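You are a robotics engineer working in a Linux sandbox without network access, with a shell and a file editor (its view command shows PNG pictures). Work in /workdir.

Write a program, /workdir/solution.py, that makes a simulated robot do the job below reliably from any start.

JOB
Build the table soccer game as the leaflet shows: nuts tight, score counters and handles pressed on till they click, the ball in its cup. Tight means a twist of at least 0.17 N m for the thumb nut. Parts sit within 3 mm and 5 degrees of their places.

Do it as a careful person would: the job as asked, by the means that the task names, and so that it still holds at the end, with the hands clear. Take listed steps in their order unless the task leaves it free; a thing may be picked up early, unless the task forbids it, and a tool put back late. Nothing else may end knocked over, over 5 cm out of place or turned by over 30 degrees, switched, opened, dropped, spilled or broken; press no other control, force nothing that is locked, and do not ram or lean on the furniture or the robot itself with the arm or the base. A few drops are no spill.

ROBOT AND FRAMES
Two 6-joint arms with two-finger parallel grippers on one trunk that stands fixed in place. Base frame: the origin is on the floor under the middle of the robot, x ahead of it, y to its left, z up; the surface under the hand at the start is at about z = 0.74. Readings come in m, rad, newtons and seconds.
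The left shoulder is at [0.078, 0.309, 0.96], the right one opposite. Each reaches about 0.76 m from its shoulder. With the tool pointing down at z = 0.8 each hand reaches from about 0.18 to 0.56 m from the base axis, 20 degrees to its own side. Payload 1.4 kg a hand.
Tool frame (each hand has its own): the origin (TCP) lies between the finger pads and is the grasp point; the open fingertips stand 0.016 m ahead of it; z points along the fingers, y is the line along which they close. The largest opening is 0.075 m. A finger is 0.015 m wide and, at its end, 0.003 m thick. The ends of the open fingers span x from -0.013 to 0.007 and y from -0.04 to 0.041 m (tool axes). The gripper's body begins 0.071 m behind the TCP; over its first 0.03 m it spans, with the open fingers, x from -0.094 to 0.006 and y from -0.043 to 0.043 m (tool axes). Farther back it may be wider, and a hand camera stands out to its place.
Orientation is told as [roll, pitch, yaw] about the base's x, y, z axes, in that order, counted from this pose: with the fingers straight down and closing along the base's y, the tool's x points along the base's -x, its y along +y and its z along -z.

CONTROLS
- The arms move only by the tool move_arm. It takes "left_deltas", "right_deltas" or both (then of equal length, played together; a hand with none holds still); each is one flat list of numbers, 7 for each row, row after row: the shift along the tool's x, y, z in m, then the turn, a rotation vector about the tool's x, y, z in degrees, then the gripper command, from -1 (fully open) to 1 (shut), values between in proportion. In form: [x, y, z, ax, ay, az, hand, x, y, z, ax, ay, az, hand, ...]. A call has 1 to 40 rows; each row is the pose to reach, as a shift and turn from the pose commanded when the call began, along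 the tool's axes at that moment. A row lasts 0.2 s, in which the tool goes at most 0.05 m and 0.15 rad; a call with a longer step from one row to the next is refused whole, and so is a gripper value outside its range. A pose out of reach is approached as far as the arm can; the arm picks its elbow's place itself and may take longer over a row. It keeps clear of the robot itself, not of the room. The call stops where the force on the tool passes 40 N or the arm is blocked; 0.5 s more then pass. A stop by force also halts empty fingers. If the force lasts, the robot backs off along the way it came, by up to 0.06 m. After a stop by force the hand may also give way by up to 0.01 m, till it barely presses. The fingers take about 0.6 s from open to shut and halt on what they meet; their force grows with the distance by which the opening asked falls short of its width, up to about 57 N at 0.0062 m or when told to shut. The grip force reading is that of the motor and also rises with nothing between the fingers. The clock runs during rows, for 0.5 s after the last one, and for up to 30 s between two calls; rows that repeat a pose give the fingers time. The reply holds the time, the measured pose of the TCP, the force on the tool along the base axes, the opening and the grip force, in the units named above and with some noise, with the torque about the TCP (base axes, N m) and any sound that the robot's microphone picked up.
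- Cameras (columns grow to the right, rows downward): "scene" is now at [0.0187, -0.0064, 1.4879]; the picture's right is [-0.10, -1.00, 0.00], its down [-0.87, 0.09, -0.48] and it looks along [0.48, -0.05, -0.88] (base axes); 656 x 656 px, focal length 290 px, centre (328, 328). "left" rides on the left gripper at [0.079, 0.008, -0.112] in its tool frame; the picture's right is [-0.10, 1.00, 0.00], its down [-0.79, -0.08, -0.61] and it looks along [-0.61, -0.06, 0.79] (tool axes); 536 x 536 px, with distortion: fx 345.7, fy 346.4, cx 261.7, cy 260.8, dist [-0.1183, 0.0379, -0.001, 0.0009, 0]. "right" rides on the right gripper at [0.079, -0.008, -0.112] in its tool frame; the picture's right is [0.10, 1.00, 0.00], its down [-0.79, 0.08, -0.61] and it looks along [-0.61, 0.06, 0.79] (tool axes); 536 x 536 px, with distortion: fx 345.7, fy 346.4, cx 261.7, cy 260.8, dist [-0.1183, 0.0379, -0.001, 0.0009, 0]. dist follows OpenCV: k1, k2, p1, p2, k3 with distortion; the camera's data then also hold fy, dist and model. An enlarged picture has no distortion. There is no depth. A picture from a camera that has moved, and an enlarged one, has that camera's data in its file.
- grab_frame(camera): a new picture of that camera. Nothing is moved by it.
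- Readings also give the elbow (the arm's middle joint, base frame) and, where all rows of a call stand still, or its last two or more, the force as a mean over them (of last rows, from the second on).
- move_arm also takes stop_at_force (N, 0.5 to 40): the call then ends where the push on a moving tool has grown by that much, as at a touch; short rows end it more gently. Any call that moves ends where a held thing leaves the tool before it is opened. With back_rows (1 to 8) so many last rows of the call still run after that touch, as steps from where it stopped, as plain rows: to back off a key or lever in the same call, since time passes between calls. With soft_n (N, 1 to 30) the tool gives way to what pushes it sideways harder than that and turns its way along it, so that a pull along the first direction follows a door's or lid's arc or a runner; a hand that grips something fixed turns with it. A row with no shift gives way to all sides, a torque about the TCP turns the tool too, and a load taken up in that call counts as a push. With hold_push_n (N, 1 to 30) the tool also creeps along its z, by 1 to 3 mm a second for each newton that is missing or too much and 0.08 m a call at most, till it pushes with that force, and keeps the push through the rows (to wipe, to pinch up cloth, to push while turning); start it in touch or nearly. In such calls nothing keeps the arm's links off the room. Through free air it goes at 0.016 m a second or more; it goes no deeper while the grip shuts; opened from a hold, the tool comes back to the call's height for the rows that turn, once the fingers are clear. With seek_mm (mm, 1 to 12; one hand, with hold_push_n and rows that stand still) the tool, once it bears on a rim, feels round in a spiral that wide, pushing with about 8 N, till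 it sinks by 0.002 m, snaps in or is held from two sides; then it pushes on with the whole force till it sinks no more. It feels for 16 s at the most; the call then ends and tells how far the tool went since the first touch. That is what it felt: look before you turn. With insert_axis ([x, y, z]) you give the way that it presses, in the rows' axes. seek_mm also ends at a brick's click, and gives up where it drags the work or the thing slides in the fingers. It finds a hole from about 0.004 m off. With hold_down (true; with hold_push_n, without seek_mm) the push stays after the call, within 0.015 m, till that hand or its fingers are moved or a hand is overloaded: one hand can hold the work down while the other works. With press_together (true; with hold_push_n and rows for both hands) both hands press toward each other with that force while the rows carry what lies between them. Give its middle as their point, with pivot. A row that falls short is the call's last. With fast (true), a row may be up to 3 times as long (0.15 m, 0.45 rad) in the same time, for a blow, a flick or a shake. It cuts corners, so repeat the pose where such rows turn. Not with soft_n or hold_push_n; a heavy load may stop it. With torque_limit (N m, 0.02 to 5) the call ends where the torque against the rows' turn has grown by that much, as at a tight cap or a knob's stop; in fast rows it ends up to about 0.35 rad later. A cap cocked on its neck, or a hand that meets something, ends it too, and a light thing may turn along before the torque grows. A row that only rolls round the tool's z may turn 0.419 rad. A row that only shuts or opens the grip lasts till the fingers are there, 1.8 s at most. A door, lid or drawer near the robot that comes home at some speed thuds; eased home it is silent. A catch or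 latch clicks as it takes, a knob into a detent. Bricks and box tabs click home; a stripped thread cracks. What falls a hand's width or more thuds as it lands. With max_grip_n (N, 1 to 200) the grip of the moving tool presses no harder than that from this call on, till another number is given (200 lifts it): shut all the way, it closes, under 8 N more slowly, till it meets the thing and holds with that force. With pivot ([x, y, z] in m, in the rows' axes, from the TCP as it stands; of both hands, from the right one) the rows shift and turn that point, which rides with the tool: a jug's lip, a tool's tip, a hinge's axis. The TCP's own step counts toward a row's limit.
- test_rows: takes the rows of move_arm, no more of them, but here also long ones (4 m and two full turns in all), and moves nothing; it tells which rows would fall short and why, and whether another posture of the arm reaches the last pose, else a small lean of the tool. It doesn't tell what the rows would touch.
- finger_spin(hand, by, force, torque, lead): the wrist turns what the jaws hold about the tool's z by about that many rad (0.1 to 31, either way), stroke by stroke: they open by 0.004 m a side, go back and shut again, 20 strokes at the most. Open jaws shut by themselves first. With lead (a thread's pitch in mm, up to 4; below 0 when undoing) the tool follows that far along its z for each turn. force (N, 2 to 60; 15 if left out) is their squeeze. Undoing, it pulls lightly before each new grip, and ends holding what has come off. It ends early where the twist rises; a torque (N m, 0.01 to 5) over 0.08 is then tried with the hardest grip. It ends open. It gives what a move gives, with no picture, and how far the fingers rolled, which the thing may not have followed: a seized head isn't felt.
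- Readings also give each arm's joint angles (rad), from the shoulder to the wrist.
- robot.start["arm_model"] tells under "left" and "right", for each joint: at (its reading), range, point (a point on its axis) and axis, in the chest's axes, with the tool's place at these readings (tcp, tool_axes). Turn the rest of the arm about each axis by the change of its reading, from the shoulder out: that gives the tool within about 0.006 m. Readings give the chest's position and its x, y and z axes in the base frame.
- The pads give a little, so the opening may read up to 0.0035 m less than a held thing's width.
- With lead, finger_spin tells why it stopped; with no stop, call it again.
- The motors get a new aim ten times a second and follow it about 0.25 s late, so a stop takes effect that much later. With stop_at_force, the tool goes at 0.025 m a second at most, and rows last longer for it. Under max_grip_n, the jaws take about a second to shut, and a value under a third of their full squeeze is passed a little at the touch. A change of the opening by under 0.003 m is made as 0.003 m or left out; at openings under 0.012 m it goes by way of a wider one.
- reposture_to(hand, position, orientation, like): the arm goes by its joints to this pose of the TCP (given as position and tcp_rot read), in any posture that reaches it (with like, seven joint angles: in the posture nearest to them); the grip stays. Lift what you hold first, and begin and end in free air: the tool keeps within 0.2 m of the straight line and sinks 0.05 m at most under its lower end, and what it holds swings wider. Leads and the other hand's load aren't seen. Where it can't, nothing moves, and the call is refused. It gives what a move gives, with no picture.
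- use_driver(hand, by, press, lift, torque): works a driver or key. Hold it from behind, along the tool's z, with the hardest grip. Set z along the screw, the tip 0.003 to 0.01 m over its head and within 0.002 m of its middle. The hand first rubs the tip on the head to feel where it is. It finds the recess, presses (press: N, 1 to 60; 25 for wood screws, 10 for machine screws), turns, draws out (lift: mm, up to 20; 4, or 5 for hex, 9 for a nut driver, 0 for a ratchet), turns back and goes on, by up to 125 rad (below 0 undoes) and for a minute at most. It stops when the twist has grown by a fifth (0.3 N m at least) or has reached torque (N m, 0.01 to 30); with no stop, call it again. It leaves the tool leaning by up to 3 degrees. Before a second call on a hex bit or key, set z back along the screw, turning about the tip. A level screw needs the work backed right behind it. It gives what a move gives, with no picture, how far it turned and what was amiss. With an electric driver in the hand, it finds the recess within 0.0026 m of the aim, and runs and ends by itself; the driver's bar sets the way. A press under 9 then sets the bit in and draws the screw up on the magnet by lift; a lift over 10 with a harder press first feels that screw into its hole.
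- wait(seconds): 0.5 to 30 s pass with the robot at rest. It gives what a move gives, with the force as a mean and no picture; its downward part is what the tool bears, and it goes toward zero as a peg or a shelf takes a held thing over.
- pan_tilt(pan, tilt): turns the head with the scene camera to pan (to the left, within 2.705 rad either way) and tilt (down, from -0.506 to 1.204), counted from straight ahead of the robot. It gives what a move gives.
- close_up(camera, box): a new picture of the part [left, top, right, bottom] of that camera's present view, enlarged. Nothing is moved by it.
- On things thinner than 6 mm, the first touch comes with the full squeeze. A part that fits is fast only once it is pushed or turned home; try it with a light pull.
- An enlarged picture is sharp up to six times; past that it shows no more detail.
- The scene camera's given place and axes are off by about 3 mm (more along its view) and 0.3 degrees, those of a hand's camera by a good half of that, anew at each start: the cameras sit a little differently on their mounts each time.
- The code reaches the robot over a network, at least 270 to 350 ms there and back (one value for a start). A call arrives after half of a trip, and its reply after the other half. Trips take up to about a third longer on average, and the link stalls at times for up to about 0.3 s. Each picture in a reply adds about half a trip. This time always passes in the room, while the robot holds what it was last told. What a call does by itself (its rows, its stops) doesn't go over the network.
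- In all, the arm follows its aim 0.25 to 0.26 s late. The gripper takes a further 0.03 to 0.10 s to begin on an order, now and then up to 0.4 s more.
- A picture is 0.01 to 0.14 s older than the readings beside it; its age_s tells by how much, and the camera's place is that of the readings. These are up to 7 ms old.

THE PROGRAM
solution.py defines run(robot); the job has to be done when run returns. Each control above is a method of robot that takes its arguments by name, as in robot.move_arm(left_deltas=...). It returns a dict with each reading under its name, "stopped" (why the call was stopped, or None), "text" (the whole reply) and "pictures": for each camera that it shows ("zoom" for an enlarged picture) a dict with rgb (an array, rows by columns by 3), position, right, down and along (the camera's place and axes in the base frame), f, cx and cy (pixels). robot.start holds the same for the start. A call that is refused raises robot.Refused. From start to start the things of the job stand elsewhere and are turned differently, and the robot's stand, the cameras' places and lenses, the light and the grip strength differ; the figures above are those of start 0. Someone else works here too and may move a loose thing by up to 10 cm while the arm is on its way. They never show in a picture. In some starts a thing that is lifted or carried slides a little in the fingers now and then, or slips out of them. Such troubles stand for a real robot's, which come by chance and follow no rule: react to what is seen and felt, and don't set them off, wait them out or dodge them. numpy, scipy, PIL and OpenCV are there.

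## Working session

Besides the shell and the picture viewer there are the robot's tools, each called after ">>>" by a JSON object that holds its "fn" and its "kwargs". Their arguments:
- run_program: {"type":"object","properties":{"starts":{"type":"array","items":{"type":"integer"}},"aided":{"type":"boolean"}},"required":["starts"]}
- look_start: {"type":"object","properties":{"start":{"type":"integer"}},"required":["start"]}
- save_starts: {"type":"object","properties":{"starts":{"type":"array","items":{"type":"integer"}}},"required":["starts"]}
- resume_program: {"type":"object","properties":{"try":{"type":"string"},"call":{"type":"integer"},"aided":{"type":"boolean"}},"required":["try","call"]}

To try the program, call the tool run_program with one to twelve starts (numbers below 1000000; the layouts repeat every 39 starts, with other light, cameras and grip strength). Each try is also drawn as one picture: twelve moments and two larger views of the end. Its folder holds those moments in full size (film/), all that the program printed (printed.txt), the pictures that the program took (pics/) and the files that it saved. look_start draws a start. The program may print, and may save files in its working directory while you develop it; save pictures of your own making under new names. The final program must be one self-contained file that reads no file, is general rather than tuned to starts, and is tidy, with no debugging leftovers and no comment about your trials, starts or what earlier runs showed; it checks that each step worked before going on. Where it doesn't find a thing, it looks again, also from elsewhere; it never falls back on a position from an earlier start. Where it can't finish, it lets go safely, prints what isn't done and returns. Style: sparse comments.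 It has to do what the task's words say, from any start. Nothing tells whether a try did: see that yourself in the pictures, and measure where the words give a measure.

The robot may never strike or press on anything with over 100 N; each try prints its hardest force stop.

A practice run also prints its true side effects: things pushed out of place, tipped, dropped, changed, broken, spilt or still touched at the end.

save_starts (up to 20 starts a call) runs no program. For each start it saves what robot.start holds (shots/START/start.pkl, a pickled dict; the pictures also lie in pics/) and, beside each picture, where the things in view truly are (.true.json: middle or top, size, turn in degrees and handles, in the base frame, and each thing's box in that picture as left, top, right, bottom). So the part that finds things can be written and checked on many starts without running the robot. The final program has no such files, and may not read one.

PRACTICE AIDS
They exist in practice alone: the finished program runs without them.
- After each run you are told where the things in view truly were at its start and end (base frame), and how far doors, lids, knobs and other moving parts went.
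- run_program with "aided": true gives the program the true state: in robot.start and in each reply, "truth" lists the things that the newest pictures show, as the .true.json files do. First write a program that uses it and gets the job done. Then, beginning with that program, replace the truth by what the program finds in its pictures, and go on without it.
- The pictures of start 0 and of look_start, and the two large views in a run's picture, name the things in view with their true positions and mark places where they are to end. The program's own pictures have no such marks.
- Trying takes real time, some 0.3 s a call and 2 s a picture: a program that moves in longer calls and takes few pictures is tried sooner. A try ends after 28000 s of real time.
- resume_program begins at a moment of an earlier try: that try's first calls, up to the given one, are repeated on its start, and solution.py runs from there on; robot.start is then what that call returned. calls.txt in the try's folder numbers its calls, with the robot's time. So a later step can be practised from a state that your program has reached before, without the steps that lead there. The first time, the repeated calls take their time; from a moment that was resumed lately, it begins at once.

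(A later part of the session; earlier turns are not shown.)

```bash
cd /workdir; ls; wc -l src/*; cat src/a_base.py src/a_kin.py src/b_solid.py
```

```text
dev
pics
runs
shots
solution.py
src
start0
    71 src/a_base.py
    48 src/a_kin.py
    87 src/b_solid.py
    76 src/c_parts.py
    65 src/c_tints.py
   139 src/c_types.py
   198 src/d_fit.py
   303 src/e_arm.py
    80 src/f_calib.py
    82 src/g_find.py
   303 src/h_scene.py
   198 src/i_plan.py
   360 src/j_hands.py
   429 src/k_job.py
  2439 total
"""Builds the table soccer game with two arms, guided by the hand cameras."""
import contextlib
import functools
import itertools

import cv2
import numpy as np
from scipy.spatial.transform import Rotation

MM = 1e-3
TABLE = 0.74
X, Y, Z = np.eye(3)
DOWN = np.diag([-1.0, 1.0, -1.0])
norm = np.linalg.norm
rad = np.radians


# ---------------------------------------------------------------- frames

def turn(w):
    return cv2.Rodrigues(np.asarray(w, float))[0]


def rotvec(R):
    return Rotation.from_matrix(R).as_rotvec()


def frame(p=(0, 0, 0), R=None):
    T = np.eye(4)
    T[:3, 3] = p
    if R is not None:
        T[:3, :3] = R
    return T


def flat(x, y, yaw, z=TABLE):
    return frame((x, y, z), turn(Z * yaw))


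def inv(T):
    return frame(-T[:3, :3].T @ T[:3, 3], T[:3, :3].T)


def put(T, P):
    return np.asarray(P, float) @ T[:3, :3].T + T[:3, 3]


def shifted(T, d):
    return frame(T[:3, 3] + d, T[:3, :3])


def nudge(T, v):
    return T @ frame(v[:3], turn(v[3:]))


def gap(A, B):
    """The shift and turn, in A's axes, that lead from A to B."""
    D = inv(A) @ B
    return np.r_[D[:3, 3], rotvec(D[:3, :3])]


def yaw_of(T):
    return np.arctan2(T[1, 0], T[0, 0])


def wrap(a):
    return (a + np.pi) % (2 * np.pi) - np.pi


def unit(v):
    return v / np.maximum(norm(v, axis=-1, keepdims=True), 1e-12)


# ---------------------------------------------------------------- arm geometry

BASE = {"left": np.array([0.06, 0.3, 0.96]), "right": np.array([0.06, -0.3, 0.96])}
SHOULDER, UPPER, FORE, BEND, WRIST = 0.02, 0.264, 0.2522, 0.24, 0.0738
HAND = np.array([0.0443, 0.0, 0.1664])
LOW = np.array([-2.5, -1.53, BEND, -1.535, -1.535, -2.059])
HIGH = np.array([2.5, 2.05, 3.05, 1.535, 1.535, 2.059])


def joints(side, T):
    """Joint angles for tool poses; the elbow's falls below its limit where they are out of reach."""
    R = T[..., :3, :3]
    d = T[..., :3, 3] - R @ HAND - BASE[side]
    a = np.arctan2(d[..., 1], d[..., 0])
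    ca, sa = np.cos(a)[..., None], np.sin(a)[..., None]
    R = R @ DOWN
    m0, m1, m2 = ca * R[..., 0, :] + sa * R[..., 1, :], ca * R[..., 1, :] - sa * R[..., 0, :], R[..., 2, :]
    pitch = np.arctan2(m0[..., 2], m2[..., 2])
    r = np.hypot(d[..., 0], d[..., 1]) - SHOULDER + WRIST * np.sin(pitch)
    z = d[..., 2] + WRIST * np.cos(pitch)
    k = (r * r + z * z - UPPER ** 2 - FORE ** 2) / (2 * UPPER * FORE)
    e = np.arccos(np.clip(k, -1, 1))
    lift = np.arctan2(r, z) - np.arctan2(FORE * np.sin(e), UPPER + FORE * np.cos(e))
    return np.stack([a, lift, e + BEND - np.maximum(k - 1, 0), np.pi + pitch - lift - e - BEND,
                     -np.arcsin(np.clip(m1[..., 2], -1, 1)), np.arctan2(m1[..., 0], m1[..., 1])], -1)


def links(side, q):
    """The joints' axes and places, and the tool's pose."""
    A = turn(Z * q[0])
    out, across = A[:, 0], A[:, 1]
    shoulder = BASE[side] + SHOULDER * out
    elbow = shoulder + UPPER * (np.sin(q[1]) * out + np.cos(q[1]) * Z)
    fore = q[1] + q[2] - BEND
    wrist = elbow + FORE * (np.sin(fore) * out + np.cos(fore) * Z)
    P = A @ turn(Y * (q[1] + q[2] + q[3] - np.pi))
    centre = wrist - WRIST * P[:, 2]
    R = P @ turn(X * q[4]) @ turn(Z * q[5]) @ DOWN
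    axes = np.array([Z, across, across, across, P[:, 0], -R[:, 2]])
    return axes, np.array([BASE[side], shoulder, elbow, wrist, centre, centre]), frame(centre + R @ HAND, R)


def weight_torques(axes, at, T):
    masses = [(1, 1.2, (at[1] + at[2]) / 2), (2, 1.0, (at[2] + at[3]) / 2), (3, 0.8, (at[3] + at[4]) / 2),
              (5, 0.8, put(T, (-0.04, 0, -0.11)))]
    return sum(np.sum(np.cross(p - at, -9.8 * m * Z) * axes, 1) * (np.arange(6) <= i) for i, m, p in masses)


# ---------------------------------------------------------------- solid models (dimensions in mm)

def box(x0, x1, y0, y1, z0, z1):
    return np.array([[(x0, y0, z), (x1, y0, z), (x1, y1, z), (x0, y1, z)] for z in (z0, z1)], float)


def lathe(profile, at=(0, 0, 0), axis=2, sides=16):
    """A convex body of revolution from (height, radius) pairs."""
    a = (np.arange(sides) + 0.5) * 2 * np.pi / sides
    rings = np.array([np.c_[r * np.cos(a), r * np.sin(a), np.full(sides, h)] for h, r in profile])
    return np.roll(rings, axis - 2, axis=2) + at


def circle(r, at=(0, 0, 0), axis=2, sides=24):
    ring = lathe([(0, r)], at, axis, sides)[0]
    return list(zip(ring, np.roll(ring, -1, 0)))


def outline(*corners):
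    return list(zip(corners[:-1], corners[1:]))


class Body:
    """Convex solids, with sample points on their edges and on marks drawn on them."""

    def __init__(self, solids, marks=(), stripes=(), step=4.0):
        self.solids = [np.asarray(s, float) * MM for s in solids]
        planes, self.first, edges = [], [], []
        for s in self.solids:
            mid, nxt = s.mean((0, 1)), np.roll(s, -1, 1)
            side = unit(np.cross(nxt[1:] - s[:-1], s[1:] - nxt[:-1]))
            side *= np.sign(np.sum(side * (s[:-1] + nxt[1:] - 2 * mid), -1))[..., None]
            caps = [unit(np.cross(r[1] - r[0], r[2] - r[0])) for r in (s[0], s[-1])]
            caps = [n * np.sign(n @ (r[0] - mid)) for n, r in zip(caps, (s[0], s[-1]))]
            normals = np.r_[side.reshape(-1, 3), caps]
            self.first.append(sum(map(len, planes)))
            planes.append(np.c_[normals, -(s.reshape(-1, 3) @ normals.T).max(0)])
            bands = [np.tile(caps[0], (s.shape[1], 1)), *side, np.tile(caps[1], (s.shape[1], 1))]
            for i, ring in enumerate(s):
                edges += zip(ring, nxt[i], bands[i], bands[i + 1], itertools.repeat(0))
                if i:
                    edges += zip(s[i - 1], ring, bands[i], np.roll(bands[i], 1, 0), itertools.repeat(0))
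        self.planes = np.concatenate(planes)
        for kind, lines in ((1, marks), (2, stripes)):
            edges += [(np.array(a) * MM, np.array(b) * MM, Z, Z, kind) for a, b in lines]
        rows = []
        for a, b, n1, n2, kind in edges:
            n = int(norm(b - a) / (step * MM) + 0.613) or 1
            rows += [np.r_[a + (b - a) * (i + 0.5) / n, unit(b - a), n1, n2, kind, norm(b - a) / n]
                     for i in range(n)]
        rows = np.array(rows)
        p, n1, n2 = rows[:, :3], rows[:, 6:9], rows[:, 9:12]
        covered = self.inside(p + (n1 - n2) * 2e-4) != self.inside(p + (n2 - n1) * 2e-4)
        buried = self.inside(p + (n1 + n2) * 2e-4)
        square = np.abs(np.sum(n1 * n2, 1)) < 0.1
        rows = rows[(rows[:, 12] > 0) | ~(buried | (covered & square))]
        self.p, self.dir, self.n1, self.n2 = (rows[:, i:i + 3] for i in (0, 3, 6, 9))
        self.kind, self.length = rows[:, 12].astype(int), rows[:, 13]
        self.sharp = np.sum(self.n1 * self.n2, 1) < 0.3
        self.corners = np.concatenate([s.reshape(-1, 3) for s in self.solids])
        self.low, self.high = self.corners.min(0), self.corners.max(0)

    def distance(self, P):
        """A lower bound of each point's distance from the body; negative inside."""
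        s = P @ self.planes[:, :3].T + self.planes[:, 3]
        return np.maximum.reduceat(s, self.first, 1).min(1)

    def inside(self, P):
        return self.distance(P) < 0

    def hides(self, P, eye, grow):
        sp = (P @ self.planes[:, :3].T + (self.planes[:, 3] - grow)).astype(np.float32)
        se = (self.planes[:, :3] @ eye + self.planes[:, 3] - grow).astype(np.float32)
        t = sp / (sp - se + 1e-12)
        enter = np.where(sp > 0, np.where(se > 0, 2, t), 0)
        leave = np.where((se > 0) & (sp <= 0), t, 1)
        return (np.maximum.reduceat(enter, self.first, 1) < np.minimum.reduceat(leave, self.first, 1)).any(1)

    def seen(self, eye):
        """The samples that form a visible edge from this eye point, and which of them are outlines."""
        v = eye - self.p
        f1, f2 = np.sum(v * self.n1, 1) > 0, np.sum(v * self.n2, 1) > 0
        i = np.flatnonzero((f1 != f2) | (self.sharp & f1) | (self.kind > 0))
        i = i[~self.hides(self.p[i], eye, -0.15 * MM)]
        return i, (f1 != f2)[i]
```

```bash
cd /workdir; cat src/c_parts.py src/c_tints.py src/c_types.py
```

```text
@functools.lru_cache(None)
def hand_at(width, camera=True):
    """Fingers, gripper body and camera in the tool's frame, at this opening."""
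    solids = [box(-96, 6, -45, 45, -100, -62), box(-78, -10, -34, 34, -240, -100)]
    solids += [box(-10, 98, -24, 24, -134, -98)] * camera
    for s in (1, -1):
        def ring(z, x0, x1, thick):
            inner, outer = s * width / 2, s * (width / 2 + thick)
            return [(x0, inner, z), (x1, inner, z), (x1, outer, z), (x0, outer, z)]
        solids += [[ring(16, -12, 2, 3), ring(-25, -52, 4, 16)],
                   [ring(-25, -52, 4, 16), ring(-48, -96, 5, 26), ring(-71, -96, 6, 26)]]
    return Body(solids, step=10)


def sphere(r, at, sides=16):
    return lathe([(r * np.sin(a), r * np.cos(a)) for a in np.linspace(-1.35, 1.35, sides // 2)], at, sides=sides)


def slotted_wall(span, slots, bottom, top):
    cuts = [-span] + [x + e * 3.8 for x in slots for e in (-1, 1)] + [span]
    return [box(-span, span, 83, 95, 0, bottom)] + [box(a, b, 83, 95, bottom, top) for a, b in zip(cuts[::2], cuts[1::2])]


def mirrored(solids, *axes):
    for axis in axes:
        solids = solids + [np.asarray(s) * (1 - 2 * np.eye(3)[axis]) for s in solids]
    return solids


FEET = 4
SLOTS = (-100, -34, 34, 100)
CUP = (-163.8, -68)
MEN = {2: (-28, 28), 3: (-46, 0, 46)}


def case_body():
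    z = 10.2
    solids = [box(-150, 150, -83, 83, 0, 10), lathe([(28, 12.8), (35.7, 12.8)], (*CUP, 0))]
    solids += mirrored(slotted_wall(150, SLOTS, 47, 54), 1)
    solids += mirrored([box(150, 172.5, -40, 40, 0, 10), box(172.5, 175.5, -40, 40, 0, 17.5)], 0)
    solids += mirrored([box(138, 150, 31, 83, 0, 54), lathe([(54, 3), (76.5, 3), (78, 2)], (132, 89, 0), sides=12),
                        lathe([(54, 2.3), (62, 1.5)], (144, 42, 0), sides=12)], 0, 1)
    marks = circle(7.9, (*CUP, 35.7))
    stripes = outline((132, 76.7, z), (-132, 76.7, z), (-132, -76.7, z), (132, -76.7, z), (132, 76.7, z))
    stripes += [((0, -76.7, z), (0, 76.7, z))] + circle(24.4, (0, 0, z), sides=48)
    for s in (1, -1):
        stripes += outline((s * 132, 39.5, z), (s * 99.9, 39.5, z), (s * 99.9, -39.5, z), (s * 132, -39.5, z))
        marks += [((s * 138, -83, z), (s * 138, 83, z)), ((-138, s * 83, z), (138, s * 83, z))]
    feet = box(-100, 100, -60, 60, 0, FEET)
    return Body([s + Z * FEET for s in solids] + [feet], marks + Z * FEET, stripes + Z * FEET)


def goal_body():
    solids = [box(12, 15, -27.2, 27.2, 0, 40), box(-15, 12, -27.2, 27.2, 37, 40), box(-15, -12, -27.2, 27.2, 30, 37)]
    solids += mirrored([box(-15, 15, 27.2, 30, 0, 40), box(-2, 1.2, 30, 36, 0, 40)], 1)
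    net = outline(*[(x, y, 40.2) for x, y in ((-9.6, 22.8), (9.6, 22.8), (9.6, -22.8), (-9.6, -22.8), (-9.6, 22.8))])
    return Body([s - [0, 0, 20] for s in solids], np.array(net) - [0, 0, 20], step=3)


def rod_solids(men):
    """The coloured solids and the others; the bare end points along y."""
    painted = [lathe([(-122, 4), (-113, 4)], axis=1, sides=12)]
    plain = [lathe([(-113, 3), (149.5, 3)], axis=1, sides=12)] + mirrored([lathe([(63, 6), (69, 6)], axis=1, sides=12)], 1)
    for y in MEN[men]:
        painted += [box(-4.9, 4.9, y - 7.3, y + 7.3, -11.7, 6.9), sphere(5, (0, y, 13), 10),
                    box(-3.7, 3.7, y - 5.6, y + 5.6, -35.6, -30)]
        plain += [box(-3.8, 3.8, y - 5.5, y + 5.5, -30, -11.7)]
    return painted, plain


def counter_solids():
    painted = [box(-6.9, 6.9, -49.9, 49.9, 0, 9.8)] + mirrored([box(-4.7, 4.7, 31.3, 35.4, 9.8, 24)], 1)
    beads = [lathe([(-3, 4.6), (-1.5, 5.9), (1.5, 5.9), (3, 4.6)], (0, 7.5 * i, 17.5), 1, 10) for i in range(-2, 3)]
    return painted + beads[::2], beads[1::2]
# ---------------------------------------------------------------- colours, each from 0 to 1

WOOD = np.float32([170, 141, 109])


def above(x, level, soft):
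    return np.clip((x - level) / soft + 0.5, 0, 1)


def below(x, level, soft):
    return above(level, x, soft)


def ratios(c):
    r, g, b = np.moveaxis(np.float32(c) + 6, -1, 0)
    return np.log(r / g), np.log(g / b), np.maximum(np.maximum(r, g), b) - 6


def green(c):
    rg, gb, light = ratios(c)
    return below(rg, -0.2, 0.1) * above(gb, 0.1, 0.1) * above(light, 35, 10)


def red(c):
    rg, gb, light = ratios(c)
    return above(rg, 0.65, 0.2) * above(rg - 2 * gb, 0.2, 0.2) * above(light, 55, 20)


def blue(c):
    rg, gb, light = ratios(c)
    return below(rg + gb, -0.4, 0.2) * below(gb, -0.2, 0.1) * above(light, 45, 20)


def dark(c):
    rg, gb, light = ratios(c)
    grey = below(np.abs(rg + gb), 0.3, 0.15) * below(np.abs(rg), 0.2, 0.1)
    return np.maximum(grey * below(light, 120, 30), below(light, 40, 16) * below(np.abs(rg), 0.3, 0.1))


def white(c):
    rg, gb, light = ratios(c)
    return above(light, 115, 40) * below(np.abs(rg + gb), 0.26, 0.12) * below(np.abs(rg), 0.17, 0.08)


def brown(c):
    rg, gb, light = ratios(c)
    return above(rg - gb, 0.03, 0.07) * above(rg, 0.18, 0.08) * below(rg, 0.7, 0.2) * below(light, 148, 24)


def orange(c):
    rg, gb, light = ratios(c)
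    return above(gb, 0.65, 0.25) * above(rg, 0.2, 0.1) * above(light, 120, 40)


def wood(c):
    rg, gb, light = ratios(c)
    hue = below(np.abs(rg - 0.17), 0.2, 0.05) * below(np.abs(gb - 0.24), 0.23, 0.05) * above(gb - rg, -0.06, 0.04)
    return hue * above(light, 85, 20)


def bare(raw, levelled):
    (rg, gb, light), (raw_rg, raw_gb, raw_light) = ratios(levelled), ratios(raw)
    return (np.abs(rg - 0.2) < 0.1) & (np.abs(gb - 0.28) < 0.15) & (light > 115) & (raw_rg + raw_gb > 0.23) & (raw_light > 90)




# ---------------------------------------------------------------- kinds of things

CELL, CORNER, GRID = 0.0025, np.array([0.1, -0.7]), (300, 570)
CELLS = np.stack(np.meshgrid(*map(np.arange, GRID), indexing="ij"), -1) * CELL + CORNER
GROUND = np.dstack([CELLS, np.full(GRID, TABLE)])
HALF = {axis: turn(np.pi * v) for axis, v in zip("xyz", (X, Y, Z))}


TILTS = (-45, -35, -25, -15, -7, 0, 7, 15, 22, 28, 33)


def grasps(point, across, width, bite=4.0, cost=0.0, down=-Z, tilts=TILTS):
    """Tool poses in a body's frame that pinch it at a point, leaning away from the camera by each tilt."""
    found = []
    for y, tilt in itertools.product((across, -across), rad(tilts)):
        R = np.transpose([np.cross(y, down), y, down]) @ turn(Y * tilt)
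        tip = np.array([-5 - 7 * np.clip(tilt / 0.5, -1, 1), 0, 16])
        sink = bite - (7 - abs(tip[0] + 5)) * abs(np.sin(tilt))
        found.append((frame((np.array(point) + down * sink - R @ tip) * MM, R), width * MM, cost))
    return found


def all_round(width, bite):
    return [g for a in range(0, 180, 15) for g in grasps((0, 0, 0), turn(Z * rad(a))[:, 0], width, bite)]


class Kind:
    """A body, its coloured patches, the ways it can lie and be gripped, and the turns that leave it the same."""

    def __init__(self, name, body, patches, rests=((0, 0, 0),), twins=(), yaws=24, grips=(), squeeze=30, poises=((0, 0, 0),)):
        self.name, self.body, self.yaws, self.squeeze = name, body, yaws, squeeze
        self.patches = [(tint, body.solids if solids is None else [s * MM for s in solids]) for tint, solids in patches]
        self.tint = self.patches[0][0] if patches[0][1] is None else None
        self.paint = body if self.tint else Body(patches[0][1], step=100)
        mixes = [np.random.default_rng(0).dirichlet(np.full(s.size // 3, 6 / s.size), 200 // len(self.patches[0][1]))
                 @ s.reshape(-1, 3) for s in self.patches[0][1]]
        self.dots = np.concatenate(mixes)
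        self.twins = [np.eye(4)] + [frame(R=R) for R in twins]
        self.rests, self.poises = ([frame(Z * -(body.corners @ turn(rad(w))[2]).min(), turn(rad(w))) for w in turns]
                                   for turns in (rests, poises))
        self.radius = norm(body.corners, axis=1).max()
        grips = [g for g in grips if hand_at(round(g[1] / MM) + 1).distance(put(inv(g[0]), body.p)).min() > 0]
        self.grasps, self.widths, self.costs = (np.array([g[i] for g in grips]) for i in range(3))

    def settled(self, T):
        """The nearest pose in which it lies on the table."""
        rest = max((rest @ S for rest in self.rests for S in self.twins), key=lambda rest: rest[2, :3] @ T[2, :3])
        R = T[:3, :3] @ rest[:3, :3].T
        return flat(*T[:2, 3], np.arctan2(R[1, 0] - R[0, 1], R[0, 0] + R[1, 1])) @ rest

    def headings(self, rest):
        up = self.rests[rest][2, :3]
        repeats = sum(np.allclose(S[:3, :3] @ up, up) for S in self.twins)
        return np.arange(max(self.yaws // repeats, 1)) * 2 * np.pi / self.yaws

    @functools.lru_cache(600)
    def stencils(self, rest, yaw):
        """For each colour: its height, and weights that favour it on the body and not beside it."""
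        T, half, result = flat(0, 0, yaw, 0) @ self.rests[rest], int(self.radius / CELL) + 5, []
        for tint, solids in self.patches:
            mask, solids = np.zeros((2 * half + 1,) * 2, np.uint8), [put(T, s.reshape(-1, 3)) for s in solids]
            for s in solids:
                cv2.fillConvexPoly(mask, cv2.convexHull(np.int32((s[:, 1::-1] / CELL + half) * 8)), 1, shift=3)
            band = cv2.dilate(mask, np.ones((7, 7))) - cv2.dilate(mask, np.ones((3, 3)))
            level = 0.75 * np.median([s[:, 2].max() for s in solids]) + 0.25 * min(s[:, 2].min() for s in solids)
            result.append((tint, round(level / 0.005) * 0.005, np.float32(mask / mask.sum() - 0.8 * band / band.sum()) / len(self.patches)))
        return result


def rod_kind(team, men):
    painted, plain = rod_solids(men)
    grips = [g for y in MEN[men] for g in grasps((0, y, 0), X, 10, 4, abs(y - 10) / 100)]
    grips += [g for y in np.convolve(MEN[men], [0.5, 0.5], "valid") for down in (X, -X) for g in grasps((0, y, 0), Z, 6, 3.5, 0.5, down)]
    return Kind(f"{team.__name__} {'attack' if men == 3 else 'defense'} rod", Body(painted + plain),
                [(team, painted)], [(0, 86, 0), (0, -86, 0), (0, 0, 0)], yaws=120, grips=grips)


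def counter_kind(team):
    painted, plain = counter_solids()
    grips = grasps((0, 0, 6), X, 13.8, 3.5)
    grips += [g for y in (-33, 0, 33) for g in grasps((0, y, 11.8), Z, 23.7, 4, abs(y) / 100, X)]
    for T, width, cost in grasps((0, 0, 0), Y, 70.8, 0, 1.5, X, (-45, -38, -30, 30, 38, 45)):
        tips = put(T, np.array([(-12, 0, 16), (2, 0, 16)]) * MM)
        if T[2, 2] < 0:
            grips.append((shifted(T, [5.3 * MM - tips[:, 0].max(), 0, 11.8 * MM - tips[:, 2].min()]), width, cost))
    body = Body(painted + plain, [e for y in (42, -42) for z in (-0.1, 9.9) for e in circle(3.1, (0, y, z))], step=3)
    return Kind(f"{team.__name__} score counter", body, [(team, painted)], [(0, 90, 0), (0, 0, 0)], [HALF["z"]], 48, grips, 50,
                [(0, lean, 0) for lean in (0, 90, 12, 20, 27)])


def goal_kind():
    """Besides the grip that sets it in, it has some on its side walls, clear of the flanges, that can right it."""
    grips = grasps((0, 0, 12), X, 30, 6)
    for side, lean in itertools.product((1, -1), rad(range(0, 181, 15))):
        for T, width, cost in grasps((0, 0, 0), Y, 60, 0, 1.5, -turn(Y * lean * side)[:, 2], [0]):
            tips = put(T, np.array([(-12, 0, 16), (2, 0, 16)]) * MM)
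            grips.append((shifted(T, [side * (3.5 * MM - (side * tips[:, 0]).min()), 0, 0.003 * np.cos(lean) - tips[:, 2].mean()]), width, cost))
    rests = [(0, 0, 0), (0, 90, 0), (0, -90, 0), (180, 0, 0)]
    return Kind("goal", goal_body(), [(white, None)], rests, grips=grips, squeeze=20, poises=rests[:1] + rests[:3])


def rack_kinds():
    walls = mirrored(slotted_wall(90, RACKED, 42, 49), 1) + mirrored([box(31, 40, -83, 83, 0, 7)], 0)
    rods = [[[s + [x, 0, 45] for s in group] for group in rod_solids(men)] for x, men in zip(RACKED, (3, 2, 2, 3))]
    full = Body(walls + [s for rod in rods for group in rod for s in group], step=5)
    patches = [(blue, rods[0][0] + rods[1][0]), (red, rods[2][0] + rods[3][0])]
    return Kind("rack", Body(walls), patches), Kind("rack", full, patches, yaws=60)


RACKED = (-67.5, -22.5, 22.5, 67.5)
SPUN = [turn(Z * rad(a)) for a in range(15, 360, 15)]
RACK, FULL_RACK = rack_kinds()
PITCH = [box(-98, 98, -42, 42, 14.1, 14.4)] + mirrored([box(-138, 138, 42, 83, 14.1, 14.4)], 1)
CASE = Kind("case", case_body(), [(green, PITCH), (red, [box(-132, -100, -39, 39, 13, 14)]),
                                  (blue, [box(100, 132, -39, 39, 13, 14)])], yaws=60, squeeze=57,
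            grips=[g for x, y, z in itertools.product((-67, 0, 67), (-89, 89), (34, 52))
                   for g in grasps((x, y, z), Y, 15, 8, abs(x) / 200 + (z - 34) / 30, tilts=TILTS[2:-2])])
GOAL = goal_kind()
RODS = [rod_kind(blue, 3), rod_kind(blue, 2), rod_kind(red, 2), rod_kind(red, 3)]
RAIL = Kind("side rail", Body([box(-150, 150, -9, 9, -6, 6)],
                              [e for x in (132, -132) for z in (6.05, -6.05) for e in circle(3.7, (x, 0, z))]),
            [(brown, None)], twins=HALF.values(), yaws=90, squeeze=57,
            grips=[(G, width, (x / 130) ** 2 + 1.5 * (x * G[0, 0] < 40))
                   for x in (-100, -68, -34, 0, 34, 68, 100) for G, width, _ in grasps((x, 0, 0), Y, 18, 4)])
NUT = Kind("thumb nut", Body([lathe([(-6, 11.6), (-5, 12.3), (4.5, 12.3), (6, 11)], sides=24)],
                             circle(3.35, (0, 0, 6.05)) + circle(3.35, (0, 0, -6.05)), step=2),
           [(dark, None)], twins=SPUN, yaws=1, grips=all_round(24.6, 3.5))
RING = Kind("ring", Body([lathe([(-5, 16.5), (5, 16.5)], sides=24)], circle(8, (0, 0, 5.05)), step=2), [(dark, None)], yaws=1)
HANDLE = Kind("handle", Body([lathe([(-31, 8.6), (-27.7, 10.84), (27.7, 10.84), (31, 8.6)], axis=1, sides=8)],
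                             circle(3.1, (0, -31.05, 0), 1), step=2),
              [(dark, None)], squeeze=57, grips=grasps((0, 0, 0), X, 20, 7) + grasps((0, 0, 0), Y, 62, 7, 0.6))
COUNTERS = [counter_kind(red), counter_kind(blue)]
BALL = Kind("ball", Body([sphere(11.1, (0, 0, 0), 24)], step=2), [(orange, None)], twins=SPUN, yaws=1,
            grips=all_round(22, 5), squeeze=15)
LOOSE = {GOAL: 2, RAIL: 2, HANDLE: 4, NUT: 4, RING: 1, BALL: 1, COUNTERS[0]: 1, COUNTERS[1]: 1}
```

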